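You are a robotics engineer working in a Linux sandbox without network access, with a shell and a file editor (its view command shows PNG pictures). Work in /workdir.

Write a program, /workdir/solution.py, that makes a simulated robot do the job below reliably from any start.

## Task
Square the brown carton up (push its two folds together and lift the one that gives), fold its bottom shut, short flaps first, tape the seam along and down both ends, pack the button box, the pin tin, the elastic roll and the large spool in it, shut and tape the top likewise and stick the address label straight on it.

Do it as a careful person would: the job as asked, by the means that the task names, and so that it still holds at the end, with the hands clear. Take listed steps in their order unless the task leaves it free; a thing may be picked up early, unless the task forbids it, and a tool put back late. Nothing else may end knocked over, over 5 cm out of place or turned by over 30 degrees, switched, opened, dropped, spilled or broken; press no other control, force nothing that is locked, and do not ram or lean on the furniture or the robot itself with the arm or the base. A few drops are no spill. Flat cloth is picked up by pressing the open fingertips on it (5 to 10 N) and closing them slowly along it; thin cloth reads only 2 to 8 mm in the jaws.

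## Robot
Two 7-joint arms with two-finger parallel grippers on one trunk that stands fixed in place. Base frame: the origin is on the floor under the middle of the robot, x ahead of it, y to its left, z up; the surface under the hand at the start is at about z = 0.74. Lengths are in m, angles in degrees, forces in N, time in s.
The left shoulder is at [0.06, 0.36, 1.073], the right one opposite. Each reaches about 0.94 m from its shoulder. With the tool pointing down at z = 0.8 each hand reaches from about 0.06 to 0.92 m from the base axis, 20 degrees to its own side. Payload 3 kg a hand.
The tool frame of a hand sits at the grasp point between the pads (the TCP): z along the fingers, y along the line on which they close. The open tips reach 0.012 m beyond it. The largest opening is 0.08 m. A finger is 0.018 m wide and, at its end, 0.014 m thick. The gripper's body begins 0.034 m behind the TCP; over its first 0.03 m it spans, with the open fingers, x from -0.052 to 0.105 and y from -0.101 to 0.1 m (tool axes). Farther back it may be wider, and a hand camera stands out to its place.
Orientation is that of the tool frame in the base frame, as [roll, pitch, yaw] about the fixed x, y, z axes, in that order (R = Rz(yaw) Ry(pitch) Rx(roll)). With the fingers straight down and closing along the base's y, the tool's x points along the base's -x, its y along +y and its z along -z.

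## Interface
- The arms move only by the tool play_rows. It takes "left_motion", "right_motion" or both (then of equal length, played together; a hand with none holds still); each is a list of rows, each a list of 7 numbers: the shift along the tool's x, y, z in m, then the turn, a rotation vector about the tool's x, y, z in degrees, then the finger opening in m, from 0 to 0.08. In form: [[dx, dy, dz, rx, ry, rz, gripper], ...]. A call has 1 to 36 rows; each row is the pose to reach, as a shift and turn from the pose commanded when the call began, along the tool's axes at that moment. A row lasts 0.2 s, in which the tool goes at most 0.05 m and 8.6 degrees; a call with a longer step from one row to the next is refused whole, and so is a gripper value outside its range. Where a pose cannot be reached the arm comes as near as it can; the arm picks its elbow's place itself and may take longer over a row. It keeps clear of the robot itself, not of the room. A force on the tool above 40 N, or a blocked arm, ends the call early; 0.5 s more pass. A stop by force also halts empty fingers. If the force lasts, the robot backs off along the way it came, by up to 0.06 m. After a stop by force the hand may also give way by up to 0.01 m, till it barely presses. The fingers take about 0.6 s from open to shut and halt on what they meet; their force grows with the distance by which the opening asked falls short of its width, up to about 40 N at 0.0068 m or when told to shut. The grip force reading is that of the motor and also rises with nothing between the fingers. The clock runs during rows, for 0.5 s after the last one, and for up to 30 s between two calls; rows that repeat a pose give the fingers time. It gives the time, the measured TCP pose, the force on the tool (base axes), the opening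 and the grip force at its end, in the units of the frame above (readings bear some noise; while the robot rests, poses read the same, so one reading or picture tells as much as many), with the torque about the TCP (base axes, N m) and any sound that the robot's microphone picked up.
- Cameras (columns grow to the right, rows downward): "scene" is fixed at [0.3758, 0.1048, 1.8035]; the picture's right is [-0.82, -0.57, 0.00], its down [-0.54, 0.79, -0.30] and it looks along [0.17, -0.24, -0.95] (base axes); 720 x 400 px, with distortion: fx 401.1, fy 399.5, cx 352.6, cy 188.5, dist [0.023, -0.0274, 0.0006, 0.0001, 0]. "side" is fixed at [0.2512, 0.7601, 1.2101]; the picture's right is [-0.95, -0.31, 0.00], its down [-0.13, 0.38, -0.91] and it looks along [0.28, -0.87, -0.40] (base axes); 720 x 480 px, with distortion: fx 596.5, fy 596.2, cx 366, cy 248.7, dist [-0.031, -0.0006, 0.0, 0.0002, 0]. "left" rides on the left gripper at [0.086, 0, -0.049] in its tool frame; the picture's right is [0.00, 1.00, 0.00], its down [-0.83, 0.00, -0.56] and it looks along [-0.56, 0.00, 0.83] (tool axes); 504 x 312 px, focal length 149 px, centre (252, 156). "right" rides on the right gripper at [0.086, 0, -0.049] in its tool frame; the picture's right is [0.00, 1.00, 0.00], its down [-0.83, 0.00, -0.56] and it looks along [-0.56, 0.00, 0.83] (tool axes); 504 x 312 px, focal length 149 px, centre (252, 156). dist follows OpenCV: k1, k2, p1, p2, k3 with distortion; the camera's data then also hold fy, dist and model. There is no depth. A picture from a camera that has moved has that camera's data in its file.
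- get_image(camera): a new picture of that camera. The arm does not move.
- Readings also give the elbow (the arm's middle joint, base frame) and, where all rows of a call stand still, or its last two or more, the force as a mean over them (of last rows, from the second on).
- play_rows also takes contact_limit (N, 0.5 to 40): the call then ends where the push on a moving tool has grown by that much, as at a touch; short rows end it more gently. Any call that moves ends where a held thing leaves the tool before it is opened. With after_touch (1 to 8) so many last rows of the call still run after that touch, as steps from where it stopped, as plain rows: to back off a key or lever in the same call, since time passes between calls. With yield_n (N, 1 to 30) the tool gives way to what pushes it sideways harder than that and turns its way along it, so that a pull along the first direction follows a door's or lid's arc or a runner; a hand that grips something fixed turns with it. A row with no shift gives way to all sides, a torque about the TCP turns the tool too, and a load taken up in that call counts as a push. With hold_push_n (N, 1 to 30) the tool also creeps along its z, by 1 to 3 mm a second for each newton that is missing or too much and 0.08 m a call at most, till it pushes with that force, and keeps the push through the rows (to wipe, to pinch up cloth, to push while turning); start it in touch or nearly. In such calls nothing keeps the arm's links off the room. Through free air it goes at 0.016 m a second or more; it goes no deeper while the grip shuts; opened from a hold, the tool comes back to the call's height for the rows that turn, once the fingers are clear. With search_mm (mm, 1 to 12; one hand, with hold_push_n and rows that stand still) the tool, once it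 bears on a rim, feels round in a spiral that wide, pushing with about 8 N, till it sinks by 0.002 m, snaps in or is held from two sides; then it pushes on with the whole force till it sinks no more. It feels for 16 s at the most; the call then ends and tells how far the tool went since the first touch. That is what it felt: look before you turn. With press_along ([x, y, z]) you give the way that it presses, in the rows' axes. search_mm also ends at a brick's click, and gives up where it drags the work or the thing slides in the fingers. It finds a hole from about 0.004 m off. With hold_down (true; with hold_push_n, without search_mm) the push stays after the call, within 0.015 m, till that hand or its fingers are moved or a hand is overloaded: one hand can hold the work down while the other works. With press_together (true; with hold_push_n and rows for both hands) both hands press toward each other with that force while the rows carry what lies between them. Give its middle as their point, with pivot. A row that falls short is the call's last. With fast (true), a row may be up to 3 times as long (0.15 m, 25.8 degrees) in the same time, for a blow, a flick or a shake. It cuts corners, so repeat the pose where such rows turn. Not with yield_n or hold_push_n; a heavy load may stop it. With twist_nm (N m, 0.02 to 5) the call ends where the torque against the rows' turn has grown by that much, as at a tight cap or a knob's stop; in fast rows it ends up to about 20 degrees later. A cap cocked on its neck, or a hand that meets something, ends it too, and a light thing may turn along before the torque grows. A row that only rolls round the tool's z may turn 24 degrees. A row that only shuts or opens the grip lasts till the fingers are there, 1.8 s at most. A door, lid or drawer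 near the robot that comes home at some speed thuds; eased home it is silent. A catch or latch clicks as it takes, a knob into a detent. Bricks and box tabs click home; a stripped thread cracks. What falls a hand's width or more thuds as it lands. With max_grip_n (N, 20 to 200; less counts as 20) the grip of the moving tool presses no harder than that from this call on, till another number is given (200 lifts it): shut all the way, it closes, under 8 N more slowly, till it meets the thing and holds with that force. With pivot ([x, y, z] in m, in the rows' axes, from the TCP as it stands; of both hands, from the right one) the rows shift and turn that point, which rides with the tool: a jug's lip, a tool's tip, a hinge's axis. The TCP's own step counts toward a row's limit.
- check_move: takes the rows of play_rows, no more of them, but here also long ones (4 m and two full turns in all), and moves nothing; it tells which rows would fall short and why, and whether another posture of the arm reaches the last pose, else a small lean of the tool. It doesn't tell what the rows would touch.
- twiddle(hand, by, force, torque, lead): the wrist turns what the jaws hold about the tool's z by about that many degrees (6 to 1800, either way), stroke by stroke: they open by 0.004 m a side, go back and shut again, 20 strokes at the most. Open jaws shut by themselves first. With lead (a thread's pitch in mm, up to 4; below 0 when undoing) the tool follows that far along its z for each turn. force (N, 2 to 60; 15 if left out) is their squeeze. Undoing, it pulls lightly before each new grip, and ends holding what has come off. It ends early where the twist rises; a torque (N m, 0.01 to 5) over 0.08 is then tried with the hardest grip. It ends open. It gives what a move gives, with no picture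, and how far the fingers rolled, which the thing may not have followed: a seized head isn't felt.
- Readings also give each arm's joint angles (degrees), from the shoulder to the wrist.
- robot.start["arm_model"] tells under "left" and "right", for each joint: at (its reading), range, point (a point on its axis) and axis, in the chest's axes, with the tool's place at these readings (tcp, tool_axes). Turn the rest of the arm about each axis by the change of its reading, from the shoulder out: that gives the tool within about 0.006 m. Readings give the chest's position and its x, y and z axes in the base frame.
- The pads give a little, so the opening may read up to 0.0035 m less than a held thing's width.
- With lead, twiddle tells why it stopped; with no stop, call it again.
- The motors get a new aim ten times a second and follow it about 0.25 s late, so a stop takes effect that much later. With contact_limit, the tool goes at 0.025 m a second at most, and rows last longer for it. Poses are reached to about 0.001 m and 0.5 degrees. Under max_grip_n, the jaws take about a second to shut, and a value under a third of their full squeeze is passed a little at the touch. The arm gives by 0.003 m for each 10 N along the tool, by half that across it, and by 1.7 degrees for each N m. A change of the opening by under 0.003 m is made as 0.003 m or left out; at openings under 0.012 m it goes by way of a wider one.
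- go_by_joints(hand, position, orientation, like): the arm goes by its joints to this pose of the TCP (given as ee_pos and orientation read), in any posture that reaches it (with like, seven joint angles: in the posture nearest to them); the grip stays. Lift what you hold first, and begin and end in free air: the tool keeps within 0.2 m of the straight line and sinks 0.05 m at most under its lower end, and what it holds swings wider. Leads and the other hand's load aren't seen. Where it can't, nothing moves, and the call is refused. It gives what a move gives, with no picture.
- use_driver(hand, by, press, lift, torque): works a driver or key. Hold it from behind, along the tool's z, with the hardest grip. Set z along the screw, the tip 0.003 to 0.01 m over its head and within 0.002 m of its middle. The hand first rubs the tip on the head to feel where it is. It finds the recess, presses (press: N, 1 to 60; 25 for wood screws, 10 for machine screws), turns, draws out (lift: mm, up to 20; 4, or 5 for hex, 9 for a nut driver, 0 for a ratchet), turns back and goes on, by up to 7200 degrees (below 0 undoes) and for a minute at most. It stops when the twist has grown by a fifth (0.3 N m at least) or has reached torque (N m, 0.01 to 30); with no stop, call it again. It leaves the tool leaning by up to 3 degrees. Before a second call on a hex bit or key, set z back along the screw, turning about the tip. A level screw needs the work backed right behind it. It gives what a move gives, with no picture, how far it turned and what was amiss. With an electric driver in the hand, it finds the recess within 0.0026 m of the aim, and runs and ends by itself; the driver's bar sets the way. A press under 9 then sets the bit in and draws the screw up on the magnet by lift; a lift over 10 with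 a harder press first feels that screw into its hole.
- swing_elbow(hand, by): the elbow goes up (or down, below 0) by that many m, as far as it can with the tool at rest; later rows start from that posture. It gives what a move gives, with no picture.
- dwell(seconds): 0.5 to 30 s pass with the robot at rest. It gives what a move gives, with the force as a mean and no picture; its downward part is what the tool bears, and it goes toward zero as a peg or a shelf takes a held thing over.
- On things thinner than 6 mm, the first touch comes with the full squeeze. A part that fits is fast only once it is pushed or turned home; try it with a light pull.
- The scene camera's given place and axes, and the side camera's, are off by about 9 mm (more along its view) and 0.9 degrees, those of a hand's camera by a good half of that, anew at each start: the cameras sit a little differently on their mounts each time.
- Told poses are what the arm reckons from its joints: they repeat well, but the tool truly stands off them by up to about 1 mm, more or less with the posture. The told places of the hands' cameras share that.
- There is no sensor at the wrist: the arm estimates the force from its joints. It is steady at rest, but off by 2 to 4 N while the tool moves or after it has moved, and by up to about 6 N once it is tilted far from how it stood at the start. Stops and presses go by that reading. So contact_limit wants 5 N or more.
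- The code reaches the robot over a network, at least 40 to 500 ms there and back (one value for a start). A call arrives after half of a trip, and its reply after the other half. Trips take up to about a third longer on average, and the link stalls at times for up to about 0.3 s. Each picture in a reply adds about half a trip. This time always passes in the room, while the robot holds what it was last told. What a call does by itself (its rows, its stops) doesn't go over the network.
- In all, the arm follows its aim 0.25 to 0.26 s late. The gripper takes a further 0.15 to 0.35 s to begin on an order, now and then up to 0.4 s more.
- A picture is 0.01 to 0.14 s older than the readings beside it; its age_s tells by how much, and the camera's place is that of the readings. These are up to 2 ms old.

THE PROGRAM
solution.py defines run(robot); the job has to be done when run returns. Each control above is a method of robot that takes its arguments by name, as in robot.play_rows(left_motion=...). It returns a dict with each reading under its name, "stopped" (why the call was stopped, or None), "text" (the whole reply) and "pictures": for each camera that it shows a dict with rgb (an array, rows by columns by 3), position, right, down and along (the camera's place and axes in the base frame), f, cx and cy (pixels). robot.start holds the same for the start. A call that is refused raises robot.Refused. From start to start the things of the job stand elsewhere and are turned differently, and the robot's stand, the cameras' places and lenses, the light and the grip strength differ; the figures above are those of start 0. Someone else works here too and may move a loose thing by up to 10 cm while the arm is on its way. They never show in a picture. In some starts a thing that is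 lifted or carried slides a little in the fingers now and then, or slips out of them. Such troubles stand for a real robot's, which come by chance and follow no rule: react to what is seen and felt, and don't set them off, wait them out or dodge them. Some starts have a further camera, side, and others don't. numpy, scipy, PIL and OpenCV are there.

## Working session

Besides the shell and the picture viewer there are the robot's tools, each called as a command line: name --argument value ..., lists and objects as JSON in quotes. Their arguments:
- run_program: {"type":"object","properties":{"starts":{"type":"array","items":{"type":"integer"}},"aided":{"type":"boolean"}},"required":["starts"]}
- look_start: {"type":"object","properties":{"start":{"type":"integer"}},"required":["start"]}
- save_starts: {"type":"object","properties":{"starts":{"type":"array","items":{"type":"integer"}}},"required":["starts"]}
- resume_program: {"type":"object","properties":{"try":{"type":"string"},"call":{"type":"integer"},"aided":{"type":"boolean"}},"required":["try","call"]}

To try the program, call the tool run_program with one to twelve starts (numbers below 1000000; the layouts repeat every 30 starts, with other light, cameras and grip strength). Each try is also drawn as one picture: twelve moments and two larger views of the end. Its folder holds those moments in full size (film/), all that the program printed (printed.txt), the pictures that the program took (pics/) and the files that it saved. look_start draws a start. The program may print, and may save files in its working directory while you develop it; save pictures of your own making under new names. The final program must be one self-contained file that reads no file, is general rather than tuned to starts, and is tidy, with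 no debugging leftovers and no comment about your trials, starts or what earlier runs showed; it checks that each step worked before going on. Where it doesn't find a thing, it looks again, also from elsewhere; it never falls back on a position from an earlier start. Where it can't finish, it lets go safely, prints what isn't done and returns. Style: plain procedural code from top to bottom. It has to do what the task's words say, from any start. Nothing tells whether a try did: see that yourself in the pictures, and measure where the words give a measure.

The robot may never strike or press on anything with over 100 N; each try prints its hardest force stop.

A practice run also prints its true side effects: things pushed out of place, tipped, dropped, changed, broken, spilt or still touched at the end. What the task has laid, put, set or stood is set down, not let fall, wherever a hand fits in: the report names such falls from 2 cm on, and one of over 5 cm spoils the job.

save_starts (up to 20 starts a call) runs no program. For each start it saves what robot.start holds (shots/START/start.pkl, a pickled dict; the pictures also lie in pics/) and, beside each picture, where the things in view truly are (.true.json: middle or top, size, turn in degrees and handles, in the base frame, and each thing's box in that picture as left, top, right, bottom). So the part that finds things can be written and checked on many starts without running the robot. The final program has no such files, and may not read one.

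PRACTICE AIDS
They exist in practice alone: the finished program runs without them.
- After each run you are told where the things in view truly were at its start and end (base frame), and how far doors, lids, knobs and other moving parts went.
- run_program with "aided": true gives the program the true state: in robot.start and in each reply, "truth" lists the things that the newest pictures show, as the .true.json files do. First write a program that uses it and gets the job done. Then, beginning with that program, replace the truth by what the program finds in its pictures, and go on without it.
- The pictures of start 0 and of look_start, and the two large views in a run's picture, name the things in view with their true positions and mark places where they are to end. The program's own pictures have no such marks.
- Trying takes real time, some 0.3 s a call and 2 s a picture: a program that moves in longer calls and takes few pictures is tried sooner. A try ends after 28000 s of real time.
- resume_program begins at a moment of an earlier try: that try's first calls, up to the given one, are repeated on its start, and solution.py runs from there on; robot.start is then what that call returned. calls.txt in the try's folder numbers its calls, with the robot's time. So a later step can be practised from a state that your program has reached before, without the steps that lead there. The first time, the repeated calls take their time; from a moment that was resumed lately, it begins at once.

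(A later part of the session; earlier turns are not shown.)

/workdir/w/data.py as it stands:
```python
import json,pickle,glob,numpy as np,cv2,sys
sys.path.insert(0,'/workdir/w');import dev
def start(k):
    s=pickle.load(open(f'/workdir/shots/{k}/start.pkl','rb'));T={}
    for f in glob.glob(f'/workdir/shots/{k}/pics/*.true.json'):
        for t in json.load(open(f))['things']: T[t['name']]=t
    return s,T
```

```bash
cd /workdir && cat src/60_tape.py src/70_pack.py src/80_label.py src/90_run.py
```

```text
# ---------------------------------------------------------------- taping

GUN_GRIP = vec(-0.038, -0.0172, 0.029)    # on its handle, from its middle, the roller lying ahead
ROLLER = vec(-0.181, -0.034, 0)           # in the tool's axes
ROLLER_RADIUS = 0.011


def gun_rest_pose(rise, place="tape gun"):
    return placed(GUN_GRIP + rise * Z, S[place]), down(S[place][2])


def gun_carry_pose():
    return at(S["tape spot"] + vec(-0.08, -0.2, 0), 1.08), rot(X, 90) @ down(0)


def take_gun():
    for _ in range(3):
        close_in("right", "tape gun", gun_rest_pose, (0.16, 0.07))
        S.setdefault("gun's place", S["tape gun"])
        go("right", *gun_rest_pose(0.045), 0.05, step=0.02)
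        if not go("right", *gun_rest_pose(0), step=0.015, hold=1, may_stop=True):
            go("right", opening=0.0, hold=5)
            if 0.018 < width("right") < 0.026:
                go("right", *gun_rest_pose(0.02), step=0.005)
                go("right", *gun_rest_pose(0.1), step=0.02)
                return
            go("right", opening=0.05, hold=4)
    raise Trouble("the tape gun's handle does not come between the fingers")


def put_gun_back():
    move(right=[gun_rest_pose(rise, "gun's place") for rise in (0.1, 0.012)], step=0.02)
    go("right", *gun_rest_pose(0, "gun's place"), step=0.003, hold=2)
    S["tape gun"] = S.pop("gun's place")
    go("right", opening=0.05, hold=4)
    go("right", *gun_rest_pose(0.1), step=0.02)


def tape_seam(height):
    """Lays one strip up the far wall, along the seam and down the near wall, while the left hand holds."""
    middle, yaw, top = S["carton"], S["carton"][2], TABLE + height + CARD / 2
    along, across = heading(yaw), heading(yaw + 90)
    end = HALF_LONG + CARD / 2

    def gun(s, rise, swing):
        """The roller s beyond the carton's middle and rise over its top, the gun swung away by swing."""
        R = rot(across, -swing) @ frame(across, Z)
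        return at(middle, top + rise) + s * along - R @ ROLLER, R

    def corner(side, angle, swing, radius):
        s, c = np.sin(np.radians(angle)), np.cos(np.radians(angle))
        return gun(side * (end - 0.003 + (radius + 0.003) * s), -0.003 + (radius + 0.003) * c, swing)

    def holder(*values):
        return holding_pose(height, *values)

    def roll_on_wall(side, rises, swing, gap, push):
        """Rolls over an end wall, closing in wherever the push on it is too light. Returns the last gap."""
        free = force("right") @ along
        for rise in rises:
            go("right", *gun(side * (end + gap), rise, swing), step=0.004, hold=1)
            while side * (force("right") @ along - free) < push and gap > -0.008:
                gap -= 0.0015
                go("right", *gun(side * (end + gap), rise, swing), hold=1)
        return gap

    on_seam, beside_seam = (-0.062, 0, -47, 40), (0.0, 0.055, -90, 35)
    go("right", *gun_carry_pose(), step=0.02)
    move(right=[gun(0.1, 0.13, 30), gun(end + 0.04, 0.06, -12), gun(end + 0.025, -0.048, -22)], step=0.03)
    gap = roll_on_wall(1, (-0.048, -0.03, -0.008), -30, 0.004, 4.5)
    move(right=[corner(1, a, -a / 3, np.interp(a, (0, 90), (0.008, gap + 0.003))) for a in (72, 54, 36, 18, 0)],
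         step=0.004, turn=4, hold=1)
    go("right", *gun(0.015, 0.008, 12), step=0.008, hold=1)

    move(left=[holder(*on_seam, 0.03), holder(-0.062, 0.1, -60, 40, 0.05), holder(0, 0.1, -90, 35, 0.04),
               holder(*beside_seam, 0.01)], step=0.02)
    go("left", *holder(*beside_seam, -0.013), step=0.005, hold=1)

    go("right", *gun(0.003 - end, 0.008, 55), step=0.008, hold=1)
    move(right=[corner(-1, a, 55 + a / 3, 0.014) for a in (30, 60, 90)] + [gun(-end - 0.014, -0.011, 85)],
         step=0.005, turn=4, hold=1)
    gap = roll_on_wall(-1, (-0.011, -0.024, -0.037, -0.049), 82, 0.007, 4.5)
    S["heard"] = ""
    for swing in (42, 37, 32, 27, 22, 17):
        go("right", *gun(-end - gap - 0.002, -0.049, swing), step=0.012, turn=4, hold=1)
        if "snap" in S["heard"]:
            break
    else:
        raise Trouble("the tape does not cut")
    S["taped"].add(height)
    move(right=[gun(-end - 0.04, -0.049, swing), gun(-end - 0.05, 0.08, swing)], step=0.015)
    move(left=[holder(*beside_seam, 0.03), holder(0, 0.15, -90, 45, 0.15)], step=0.02)
    go("right", *gun_carry_pose(), step=0.02)
# ---------------------------------------------------------------- packing

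RIM = TABLE + UPRIGHT

# Each item's width in the jaws, its height, how far off its middle it is gripped, and the grip's pose in the carton.
PACKING = {"button box": (0.048, 0.024, 0.021, vec(0.04, 0.012, 0)),
           "pin tin": (0.044, 0.02, 0.018, vec(-0.044, 0.014, -180)),
           "elastic roll": (0.054, 0.024, 0, vec(-0.001, -0.021, -45)),
           "large spool": (0.04, 0.056, 0, vec(-0.001, 0.029, -45))}


def spread_long_flaps():
    """Bends both long flaps far out and down, so that they stay level and a hand can come down to the rim."""
    middle, yaw = S["carton"], S["carton"][2]

    def pose(angle, gap=0.0, rise=0.0):
        poses = {}
        for hand in HANDS:
            outward = SIDE[hand] * heading(yaw + 90)
            R = rot(heading(yaw), -SIDE[hand] * 15) @ down(yaw - SIDE[hand] * 90)
            poses[hand] = on_flap(at(middle, RIM + rise) + outward * HALF_SHORT, -outward, angle, 0.052, R, gap)
        return poses

    both([pose(0, -0.05, 0.12), pose(0, 0.012, 0.04)])
    both([pose(0, 0.012)], step=0.015)
    both([pose(a) for a in np.linspace(0, 156, 24)], step=0.008, hold=15)
    both([pose(a) for a in np.linspace(156, 80, 10)] + [pose(80, 0.02, 0.1)], step=0.02)


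def raise_long_flap(hand):
    """Stands the level long flap on the hand's side up again, turning it about its hinge between the fingers."""
    hinge, yaw = placed(vec(0.03, SIDE[hand] * HALF_SHORT, UPRIGHT), S["carton"]), S["carton"][2]

    def way(angle):
        return rot(heading(yaw), SIDE[hand] * angle) @ Z

    def pose(angle, lean, depth):
        """The flap's edge on the outer finger, depth from its tip; angle and lean count inwards from the upright."""
        gap = 0.025 * np.tan(np.radians(lean - angle))
        p = hinge + FLAP * way(angle) + (TIP - depth) * way(lean) + gap / 2 * way(lean + 90)
        return p, rot(heading(yaw), SIDE[hand] * lean) @ down(yaw)

    move(**{hand: [pose(-87, -32, -0.1) + (0.066,), pose(-87, -32, -0.015)]})
    go(hand, *pose(-87, -32, 0.026), step=0.012)
    go(hand, opening=0.039, hold=2)
    move(**{hand: [pose(-32 - np.degrees(np.arctan((g - CARD) / 0.025)), -32, 0.023) + (g,)
                   for g in np.linspace(0.033, 0.013, 6)]}, step=0.003)
    go(hand, *pose(-32, -32, 0.021), 0.0, step=0.004, hold=3)
    if not 0.001 < width(hand) < 0.008:
        raise Trouble("the long flap is not between the fingers")
    move(**{hand: [pose(a, a, 0.021) for a in range(-22, 29, 10)]}, turn=5, hold=20)
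    move(**{hand: [pose(a, a, 0.021) for a in (15, 0, -12)]})
    go(hand, opening=0.04, hold=2)
    go(hand, *pose(-12, -12, -0.06))


def clearance(p, R, opening, points):
    """How far the fingers, the body and the camera of a hand stay from these points."""
    q = (points - p) @ R
    q[:, 1] = abs(q[:, 1])
    parts = (((0, opening / 2 + 0.01, -0.012), (0.01, 0.01, 0.024)), ((-0.012, 0, -0.066), (0.04, 0.1, 0.03)),
             ((0.07, 0, -0.066), (0.04, 0.022, 0.03)))
    return min((abs(q - middle) - half).max(1).min() for middle, half in parts)


def item_grip(name, rise):
    """The hand rise over its grip on an item, turned and leant so that it clears the feeder and the other items."""
    size, height, offset, _ = PACKING[name]
    around = [placed(grid(0.07, 0.06, LABEL_HEIGHT, 15) + 0.014 * X, S["label"])]
    around += [placed(THINGS[other][0][THINGS[other][0][:, 7] > 0, :3], S[other]) for other in ITEMS[ITEMS.index(name) + 1:]]
    first = wrap(S[name][2] + 45, 180) - 45
    yaws = [yaw for yaw in (first, first - 180, first + 180) if -170 < yaw < 70] if offset else (-45, -90, 0, -135)
    grips = [(at(S[name] - offset * heading(yaw), TABLE + BOARD - sunk(name) + height + 0.002),
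              rot(heading(yaw), lean) @ down(yaw)) for lean in (0, 8, -8) for yaw in yaws]
    p, R = max(grips, key=lambda grip: min(0.001, clearance(*grip, size + 0.02, np.vstack(around))))
    return p + rise * Z, R


def take_item(name):
    size = PACKING[name][0]
    for _ in range(3):
        close_in("left", name, lambda rise: item_grip(name, rise), (0.135, 0.045))
        go("left", *item_grip(name, 0.03), min(size + 0.02, 0.08), step=0.012)
        if not go("left", *item_grip(name, 0), step=0.006, hold=1, contact_limit=8, may_stop=True):
            go("left", opening=0.0, hold=6, max_grip_n=20)
            if abs(width("left") - size) < 0.007:
                shift("left", 0.02 * Z, step=0.006)
                return
            go("left", opening=min(size + 0.02, 0.08), hold=4)
    raise Trouble(f"the {name} does not come between the fingers")


def let_into_carton(name):
    """Carries the held item over the carton and lets it in, as low as the hand can go."""
    size, height, _, goal = PACKING[name]
    carry = RIM + 0.04 + height

    def over_carton(share, z, aside=0.0):
        return at(placed(at(goal * share, 0), S["carton"]) + aside * Y, z), down(S["carton"][2] + goal[2])

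    move(left=[(at(place_of("left"), carry), None), over_carton(0.7, carry, 0.2), over_carton(0.7, carry)], step=0.025)
    move(left=[over_carton(0.7, 0.86), over_carton(1, 0.835)], step=0.012)
    shift("left", -0.03 * Z, step=0.003, contact_limit=7, may_stop=True)
    if place_of("left")[2] - height > TABLE + 0.056:
        raise Trouble(f"the {name} does not go low enough into the carton")
    go("left", opening=size + 0.006, hold=4, max_grip_n=200)
    move(left=[over_carton(0.7, 0.86), over_carton(0.7, 0.9), over_carton(0.7, 0.95, 0.2)], step=0.025)


def pack(name):
    for _ in range(3):
        try:
            take_item(name)
            let_into_carton(name)
            return
        except Lost:
            S[name] = at(place_of("left"), S[name][2])
            look_around("left", name)
            if (abs(relative(at(S[name], 0), S["carton"])[:2]) < (HALF_LONG, HALF_SHORT)).all():
                return
    raise Trouble(f"the {name} keeps slipping")
# ---------------------------------------------------------------- labelling

LABEL_END = 0.038                # the part of the label that is turned up in the grip
LABEL_POSTURE = (35, 35, 0, 110, -100, 36, 40)


def label_hold(bend, yaw):
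    """The left fingers over and under the label's end, which is turned up at the point bend."""
    R = aim(yaw, 38) @ rot(Z, -90)
    return bend - (TIP + 0.021) * R[:, 2], R


def take_label():
    """Pinches the end that stands over the feeder's edge and peels the label off."""
    close_in("left", "label", lambda rise: (placed(vec(-0.05, 0, rise), S["label"]), down(S["label"][2])), (0.22, 0.16))
    shift("left", 0.05 * Z)
    yaw, along = S["label"][2], heading(S["label"][2])
    bend = placed(vec(LABEL_END - LABEL_LONG / 2, 0, LABEL_HEIGHT), S["label"])
    reach("left", *label_hold(bend - 0.08 * along + 0.1 * Z, yaw), LABEL_POSTURE)
    go("left", *label_hold(bend - 0.04 * along, yaw), 0.058)
    go("left", *label_hold(bend, yaw), step=0.008, hold=1)
    go("left", opening=0.0, hold=5)
    far = bend + (LABEL_LONG - LABEL_END) * along
    move(left=[label_hold(far - rot(heading(yaw + 90), a) @ (far - bend), yaw) for a in (10, 20, 30, 40)]
         + [label_hold(bend + 0.025 * along + 0.08 * Z, yaw)], step=0.007)
    shift("left", 0.08 * Z, step=0.02)


def lay_label():
    """Lays the label on lengthwise, far end first, holds that end down, lets go and presses it on all over."""
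    middle, yaw, top = S["carton"], S["carton"][2], RIM + 0.0005
    along, across = heading(yaw), heading(yaw + 90)
    far = at(middle, top) + LABEL_LONG / 2 * along

    def hold(angle, rise=0.0):
        return label_hold(far + rise * Z - rot(across, angle) @ along * (LABEL_LONG - LABEL_END - 0.001), yaw)

    def presser(s, height, opening=0.0, lean=0):
        R = rot(across, lean) @ down(yaw + 180)
        return at(middle, top + height) + s * along - lowest_point(R, opening), R, opening

    move(left=[hold(52, 0.05), hold(52, 0.01)], step=0.025)
    move(left=[hold(a) for a in (52, 42, 32, 22, 12, 4)], step=0.006, hold=1)
    reach("right", *presser(0.07, 0.1, 0.0, 15)[:2])
    go("right", *presser(0.04, 0.012, 0.02, 15), step=0.025)
    go("right", *presser(0.04, -0.003, 0.02, 15), step=0.004, hold=1)
    go("left", opening=0.012, hold=4)
    shift("left", -0.025 * along, step=0.004)
    shift("left", -0.04 * along + 0.08 * Z, step=0.02)
    rest("left")
    go("right", *presser(0.04, 0.015, 0.02, 15), step=0.01)
    for opening in (0.0, 0.042):
        move(right=[presser(s, height, opening) for s in np.linspace(0.046, -0.046, 5)
                    for height in (0.018, 0.004, -0.003, -0.003, -0.003, 0.018)], step=0.025)
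    go("right", *presser(0, 0.12, 0.042))
# ---------------------------------------------------------------- the job

def find_things():
    survey()
    plan_places()


def open_carton():
    rest("left")
    for _ in range(4):
        drag_flat()
        see_carton(THINGS["flat carton"])
        off = S["carton"] - S["flat spot"]
        if np.hypot(*off[:2]) < 0.02 and abs(off[2]) < 4.5:
            square_up()
            see_carton(tube(85))
            return
    raise Trouble("the flat carton does not slide to its place")


def turn_bottom_up():
    tip_over(HALF_LONG + CARD / 2, (-0.02, 0.042), -25, (0.0735, 0.155, 0.1205))
    S["carton"] = at(S["carton"], 90)
    see_carton(carton(BOTTOM_UP, 0, 0))


def swing_to(height, short, goal):
    for _ in range(3):
        swing_round(height, goal)
        see_carton(carton(height, 0, short))
        off = S["carton"] - goal
        if np.hypot(*off[:2]) < 0.012 and abs(off[2]) < 6:
            return
    raise Trouble("the carton does not slide to its place")


def fold_shut(height, taping_x):
    fold_short_flaps(height)
    see_carton(carton(height, 0, 50))
    for _ in range(3):
        crease_short_flaps(height)
        views = see_carton(carton(height, 0, 85))
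        if flap_angles(views, height, 0, 85, X).min() >= 78:
            break
    else:
        raise Trouble("the short flaps do not stay down")
    swing_to(height, 85, at(S["tape spot"], (taping_x - S["tape spot"][0]) / 0.0036 - 1))
    shut_long_flaps(height)
    rest("right")
    pose, score = fit([look(hand) for hand in HANDS], carton(height, 90, 90), S["carton"], 0.014, 7)
    if score < GOOD - 0.1:
        raise Trouble("the long flaps are not shut")
    S["carton"] = pose


def tape_shut(height):
    for _ in range(3):
        try:
            take_gun()
            if height not in S["taped"]:
                tape_seam(height)
            put_gun_back()
            break
        except Lost:
            look_around("right", "tape gun")
    else:
        raise Trouble("the tape gun keeps slipping")
    see_carton(carton(height, 90, 90))


def turn_upright():
    tip_over(HALF_SHORT + CARD / 2, (-0.02, 0.02), -25, (0.1205, 0.172, 0.104))
    tip_over(HALF_SHORT + CARD / 2, (-0.03, 0.02), -80, (0.104, 0.132, 0.0535))
    see_carton(carton(UPRIGHT, 0, 0))


def pack_all():
    spread_long_flaps()
    see_carton(carton(UPRIGHT, -87, 0))
    for name in ITEMS:
        pack(name)
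    see_carton(carton(UPRIGHT, -87, 0))


def stand_flaps_up():
    for hand in HANDS:
        raise_long_flap(hand)
        rest(hand)
    see_carton(carton(UPRIGHT, 0, 0))
    swing_to(UPRIGHT, 0, at(S["spot"], 90))


def stick_label():
    take_label()
    lay_label()
    see_carton(carton(UPRIGHT, 90, 90))


STEPS = (("finding the things", find_things),
         ("squaring the carton up", open_carton),
         ("turning it bottom up", turn_bottom_up),
         ("folding its bottom shut", lambda: fold_shut(BOTTOM_UP, 0.605)),
         ("taping its bottom", lambda: tape_shut(BOTTOM_UP)),
         ("turning it upright", turn_upright),
         ("packing", pack_all),
         ("standing its flaps up", stand_flaps_up),
         ("folding its top shut", lambda: fold_shut(UPRIGHT, 0.583)),
         ("taping its top", lambda: tape_shut(UPRIGHT)),
         ("labelling", stick_label))


def run(robot):
    begin(robot)
    for done, (_, step) in enumerate(STEPS):
        try:
            step()
        except (Trouble, robot.Refused) as trouble:
            print(f"Stopped: {trouble}. Not done: {', '.join(name for name, _ in STEPS[done:])}.")
            return
```

```bash
cd /workdir && cat w/full.py w/dev.py w/head.py w/vis.py; cat solution.py; ls w; ls runs | tail -20
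```

```text
"""dev wrapper: runs the steps with logging, checkpoints and vision errors against the truth"""
from head import *
import head,traceback,time,os
TN={'tape gun':'red tape gun','label':'address label','board':'notions board'}
def thing_truth(T,n):
    if n=='flat carton':
        t=T.get('brown carton')
        return t and vec(*(np.array(t['centre'])+0.07*heading(t['yaw']))[:2],t['yaw']+90)
    t=T.get(TN.get(n,n))
    return t and vec(*t['centre'][:2],t['yaw']+90*(n=='label'))
def carton_truth(T,near):
    t=T.get('brown carton')
    if not t: return None
    c=np.array(t['centre'])
    if c[2]<0.75:
        w=[x['now'] for n,x in T.items() if n.endswith('wall') and 'now' in x];a=min(min(x,180-x) for x in w) if w else 0
        return vec(*(c+0.072*np.cos(np.radians(a))*heading(t['yaw']))[:2],near[2]+wrap(t['yaw']+90-near[2],180))
    d=heading(t['yaw']+90);return vec(*(c+d*0.072*np.sign((at(near,0)-at(c,0))@d))[:2],near[2]+wrap(t['yaw']-near[2],180))
def err(p,t):
    if t is None: return '?'
    d=p-t;return '%.1f,%.1f,%.1f°'%(d[0]*1e3,d[1]*1e3,wrap(d[2],180))
def hook(fix):
    f0=m.fit;a0=m.flap_angles
    def fit(views,thing,pose,span,turn):
        p,s=f0(views,thing,pose,span,turn);n=[k for k,v in m.THINGS.items() if v[0].shape==thing[0].shape and np.allclose(v[0][:,:2],thing[0][:,:2])]
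        caller=sys._getframe(1).f_code.co_name
        T=head.spy.truth;t=thing_truth(T,n[0]) if n else carton_truth(T,p)
        dev.log(f'   FIT {n[0] if n else "carton"} {caller} {np.round(p,3)} s={s:.2f} err={err(p,t)}',dev.tline(head.spy))
        if fix and t is not None and not n and caller!='find':
            d=p-t;d[2]=wrap(d[2],180)
            if s<m.GOOD-0.1 or np.hypot(*d[:2])>0.009 or abs(d[2])>5: print('FIXED',head.spy.n,round(s,2),err(p,t));return p-d,1
        return p,s
    def flap_angles(*a):
        r=a0(*a);dev.log('   FLAPS',r);return r
    m.fit=fit;m.flap_angles=flap_angles
def go_on(robot,cp=None,first=0,last=99,fix=True):
    spy=setup(robot,cp);hook(fix)
    for i,(name,step) in enumerate(m.STEPS):
        if not first<=i<=last: continue
        try: step()
        except (m.Trouble,robot.Refused) as e:
            print('TROUBLE in',name,'call',spy.n,':',str(e)[:200],[f'{f.name}:{f.lineno}' for f in traceback.extract_tb(e.__traceback__)][1:4]);shot('trouble',*HANDS);break
        if i==0: dev.log('   SURVEY edge %.3f '%S['edge'],' | '.join(n+' '+err(S[n],thing_truth(spy.truth,n)) for n in m.THINGS),{k:S[k] for k in('flat spot','spot','tape spot')})
        pickle_cp(spy,i+1)
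    print('cps',cps,'t=%.0f'%S['reply']['time'])
cps={}
def pickle_cp(spy,i):
    import pickle
    pickle.dump({k:v for k,v in S.items() if k!='robot'}|{'_truth':spy.truth,'_n':spy.n},open(f'cp_{i}.pkl','wb'));cps[i]=spy.n;dev.log('=== checkpoint',i,spy.n)
"""dev harness: builds the program from src/, logs, saves pictures and state"""
import glob,os,pickle,sys,types,time,numpy as np,cv2
np.set_printoptions(precision=4,suppress=True,linewidth=220)
def source(): return '\n\n'.join(open(f).read().rstrip('\n')+'\n' for f in sorted(glob.glob('/workdir/src/*.py')))
def build(src=None):
    m=types.ModuleType('m');exec(compile(src or source(),'main','exec'),m.__dict__);return m
def log(*a):
    with open('log.txt','a') as f: print(*a,file=f)
class Spy:
    def __init__(s,robot,m,verbose=True):
        s.last={};s.r=robot;s.m=m;s.start=robot.start;s.Refused=robot.Refused;s.n=0;s.truth={};s.tag='';s.verbose=verbose;s.k=0;s.note(robot.start)
    def note(s,r):
        s.now={t['name']:t for t in r.get('truth',[])};s.truth.update(s.now)
    def __getattr__(s,name):
        f=getattr(s.r,name)
        def g(**kw):
            r=f(**kw);s.n+=1;s.note(r)
            fr=sys._getframe(1);names=[]
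            while fr and len(names)<6:
                if fr.f_code.co_filename in('main',) or fr.f_code.co_filename.endswith('solution.py'): names.append((fr.f_code.co_name,fr.f_lineno))
                fr=fr.f_back
            names=[n for n in names if n[0] not in('move','go','shift','both','touch','wait','look','g','<listcomp>')]
            where='%s:%d'%names[0] if names else ''
            if name=='get_image':
                c=kw['camera'];p=dict(r['pictures'][c]);s.k+=1;fn='p%03d_%s_%s'%(s.n,c[0],s.tag or names[0][0])
                cv2.imwrite(fn+'.png',p.pop('rgb')[:,:,::-1]);pickle.dump(dict(pic=p,truth=dict(s.truth),now=list(s.now),hand=c,fix=s.m.S.get('fix'),opening=s.m.S['opening'].get(c),width=s.m.S['reply'].get(c+'_width'),tool=s.m.measured(c) if c in('left','right') else None,mount=s.m.S.get('mount'),state={k:v for k,v in s.m.S.items() if k not in('robot','reply','pose','opening','heard')},keys=list(r)),open(fn+'.pkl','wb'))
            elif 'time' in r and s.verbose:
                hs=[h for h in('left','right') if h+'_motion' in kw or kw.get('hand')==h]
                o=f"#{s.n} t={r['time']:.0f} {where} "
                for h in hs: o+=f"{h[0].upper()}{np.round(r[h+'_ee_pos'],3)} F{np.round(r[h+'_force']).astype(int)} w{r[h+'_width']*1000:.1f} j{np.round(r[h+'_joint angles']).astype(int)} e{r[h+'_elbow'][2]:.2f} "
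                ex=[l for l in r['text'].split('\n') if not l.startswith(('stops so far','time','left_','right_','chest','left joints','right joints'))]
                o=' '.join(o.split())
                log(o,('!! '+' | '.join(ex)[:300]) if ex else '',tline(s))
            return r
        return g
def show(spy,tag=''): print(tag,tline(spy))
def tline(spy):
    o=[]
    for n,t in spy.now.items():
        if n=='brown carton': o.insert(0,f"C{t['centre']} {t['yaw']:.0f}/{t['tilt']}")
        elif n in('button box','pin tin','elastic roll','large spool','red tape gun','address label'):
            key=(tuple(t['centre']),t['yaw'],t['tilt']);old=spy.last.get(n)
            if old and (np.abs(np.array(old[0])-key[0]).max()>0.0015 or abs(old[2]-key[2])>3): o.append(f"~{n.split()[-1]}{t['centre']}/{t['yaw']:.0f}/{t['tilt']}")
            spy.last[n]=key
        elif 'now' in t and abs(t['now'])>1.5: o.append({'wall':'W','bottom':'B','top':'T'}[n.split()[3]]+n.split()[2][0]+f"={t['now']:.0f}")
    return ' '.join(o[:1]+sorted(o[1:])).replace(', ',',')
def checkpoint(spy,name):
    S=spy.m.S;t=S['reply']['time']
    pickle.dump({k:v for k,v in S.items() if k not in('robot',)}|{'_truth':spy.truth,'_n':spy.n},open(f'cp_{name}.pkl','wb'))
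    print(f'=== checkpoint {name} at call {spy.n} t={t:.1f}')
def restore(spy,path):
    d=pickle.load(open(path,'rb'));T=d.pop('_truth');T.update(spy.now);spy.truth=T;spy.n=d.pop('_n');spy.m.S.update(d);spy.m.S['robot']=spy
    if 'left_ee_pos' in spy.start:
        e=max(np.linalg.norm(np.array(spy.start[h+'_ee_pos'])-d['reply'][h+'_ee_pos']) for h in('left','right'))
        if e>0.003: raise SystemExit(f'checkpoint mismatch {e}')
def loadpic(f):
    f=f[:-4] if f[-4]=='.' else f
    d=pickle.load(open(f+'.pkl','rb'));p=d['pic'];p['rgb']=np.ascontiguousarray(cv2.imread(f+'.png')[:,:,::-1]);return d
import sys;sys.path.insert(0,'/workdir/w')
import dev,aid
m=dev.build();globals().update({k:v for k,v in m.__dict__.items() if k[:2]!='__'})
def setup(robot,cp=None):
    global spy
    spy=dev.Spy(robot,m)
    if cp: dev.restore(spy,'/workdir/runs/'+cp)
    else: begin(spy)
    return spy
def shot(tag,*hs):
    spy.tag=tag
    o=[spy.get_image(camera=h)['pictures'][h] for h in hs];spy.tag='';return o
def W(): 
    w=[t['now'] for n,t in spy.now.items() if n.endswith('wall') and 'now' in t];return min(min(x,180-x) for x in w) if w else None
def adopt(robot,cp,n,openings):
    """resume between checkpoints"""
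    global spy
    import pickle
    spy=dev.Spy(robot,m);d=pickle.load(open('/workdir/runs/'+cp,'rb'));T=d.pop('_truth');T.update(spy.now);spy.truth=T;spy.n=n;S.update(d);begin(spy);S['opening']=dict(zip(HANDS,openings));return spy
import sys,glob,pickle;sys.path.insert(0,'/workdir/w')
from head import *
import data
S['mount']={h:np.zeros(6) for h in HANDS}
MO=vec(0.086,0,-0.049)
def tool_of(p):
    A=np.array([p[k] for k in('right','down','along')]).T
    c,s=0.8271,0.5620
    M=np.array([[0,1,0],[-c,0,-s],[-s,0,c]]).T
    R=A@M.T;return np.array(p['position'])-R@MO,R
def load(f,opening=None):
    f=glob.glob(f)[0] if '*' in f else f
    d=dev.loadpic(f);o=opening if opening is not None else d.get('opening') or 0.08
    if d.get('mount'): S['mount']=d['mount']
    S.update(d.get('state',{}))
    v=make_view(d['hand'],d['pic'],d.get('width') or o);v['truth']=d['truth'];v['now']=d['now'];v['name']=f;return v
def startview(k,h):
    s,T=data.start(k);v=make_view(h,s['pictures'][h],0.08);v['truth']=T;return v
def ortho(v,o,a,b,na,nb,res,img=None):
    P=o+res*((np.arange(na)-na/2)[:,None,None]*a+(np.arange(nb)-nb/2)[None,:,None]*b)
    return sample(v['rgb'] if img is None else img,project(v,P))
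def save(ims,nc=1,f='/workdir/w/a.png'):
    H=max(i.shape[0] for i in ims);W=max(i.shape[1] for i in ims);nr=(len(ims)+nc-1)//nc;M=np.zeros((nr*H,nc*W,3),np.uint8)
    for k,i in enumerate(ims): M[k//nc*H:k//nc*H+i.shape[0],k%nc*W:k%nc*W+i.shape[1]]=np.clip(i,0,255)
    cv2.imwrite(f,M[:,:,::-1])
def classes(v):
    col=np.array([[150,90,40],[220,220,120],[255,0,0],[255,140,0],[0,80,255],[255,255,0],[255,255,255],[40,40,40]],float)
    c=v['maps'][EDGE_MAPS:];o=col[c.argmax(0)];o[c.max(0)<0]=(110,130,130);return o*(0.5+0.5*v['free'][...,None])

def draw(v,thing,pose,z=3,crop=True,pad=18,gamma=0.8):
    rows,_=in_sight(v,thing[0],pose,thing[1]);uv=project(v,rows[:,:3]);u0,v0,u1,v1=0,0,504,312
    if crop: u0,v0=np.clip(uv.min(0)-pad,0,(480,290)).astype(int);u1,v1=np.clip(uv.max(0)+pad,20,(504,312)).astype(int)
    im=cv2.resize(v['rgb'][v0:v1,u0:u1],None,fx=z,fy=z,interpolation=cv2.INTER_CUBIC);im=(255*(im.clip(0,255)/255)**gamma).astype(np.uint8).copy()
    for (a,b),r in zip((uv-(u0,v0)+0.5)*z,rows): cv2.circle(im,(int(a),int(b)),1,(0,255,0) if r[6]<0 else (0,255,255) if r[7]>0 else (255,0,255),-1 if z>2 else 0)
    return im
def tp(t): return vec(*t['centre'][:2],t.get('yaw',0))
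import sys;sys.path.insert(0,'/workdir/w')
import full
def run(robot): full.go_on(robot)
__pycache__
a.png
aid.py
data.py
dev.py
full.py
head.py
ik.py
layouts.py
lib.py
mont.py
mounts.pkl
mounts049.pkl
scene0.png
scene1.png
states
t1.py
t2.py
t3.py
vis.py
075_start0
076_start0
077_start0
078_start0
079_start10
079_start14
079_start17
079_start19
079_start21
079_start28
080_start0
080_start17
081_start0
081_start1
081_start16
081_start2
081_start20
081_start28
081_start6
081_start7
```

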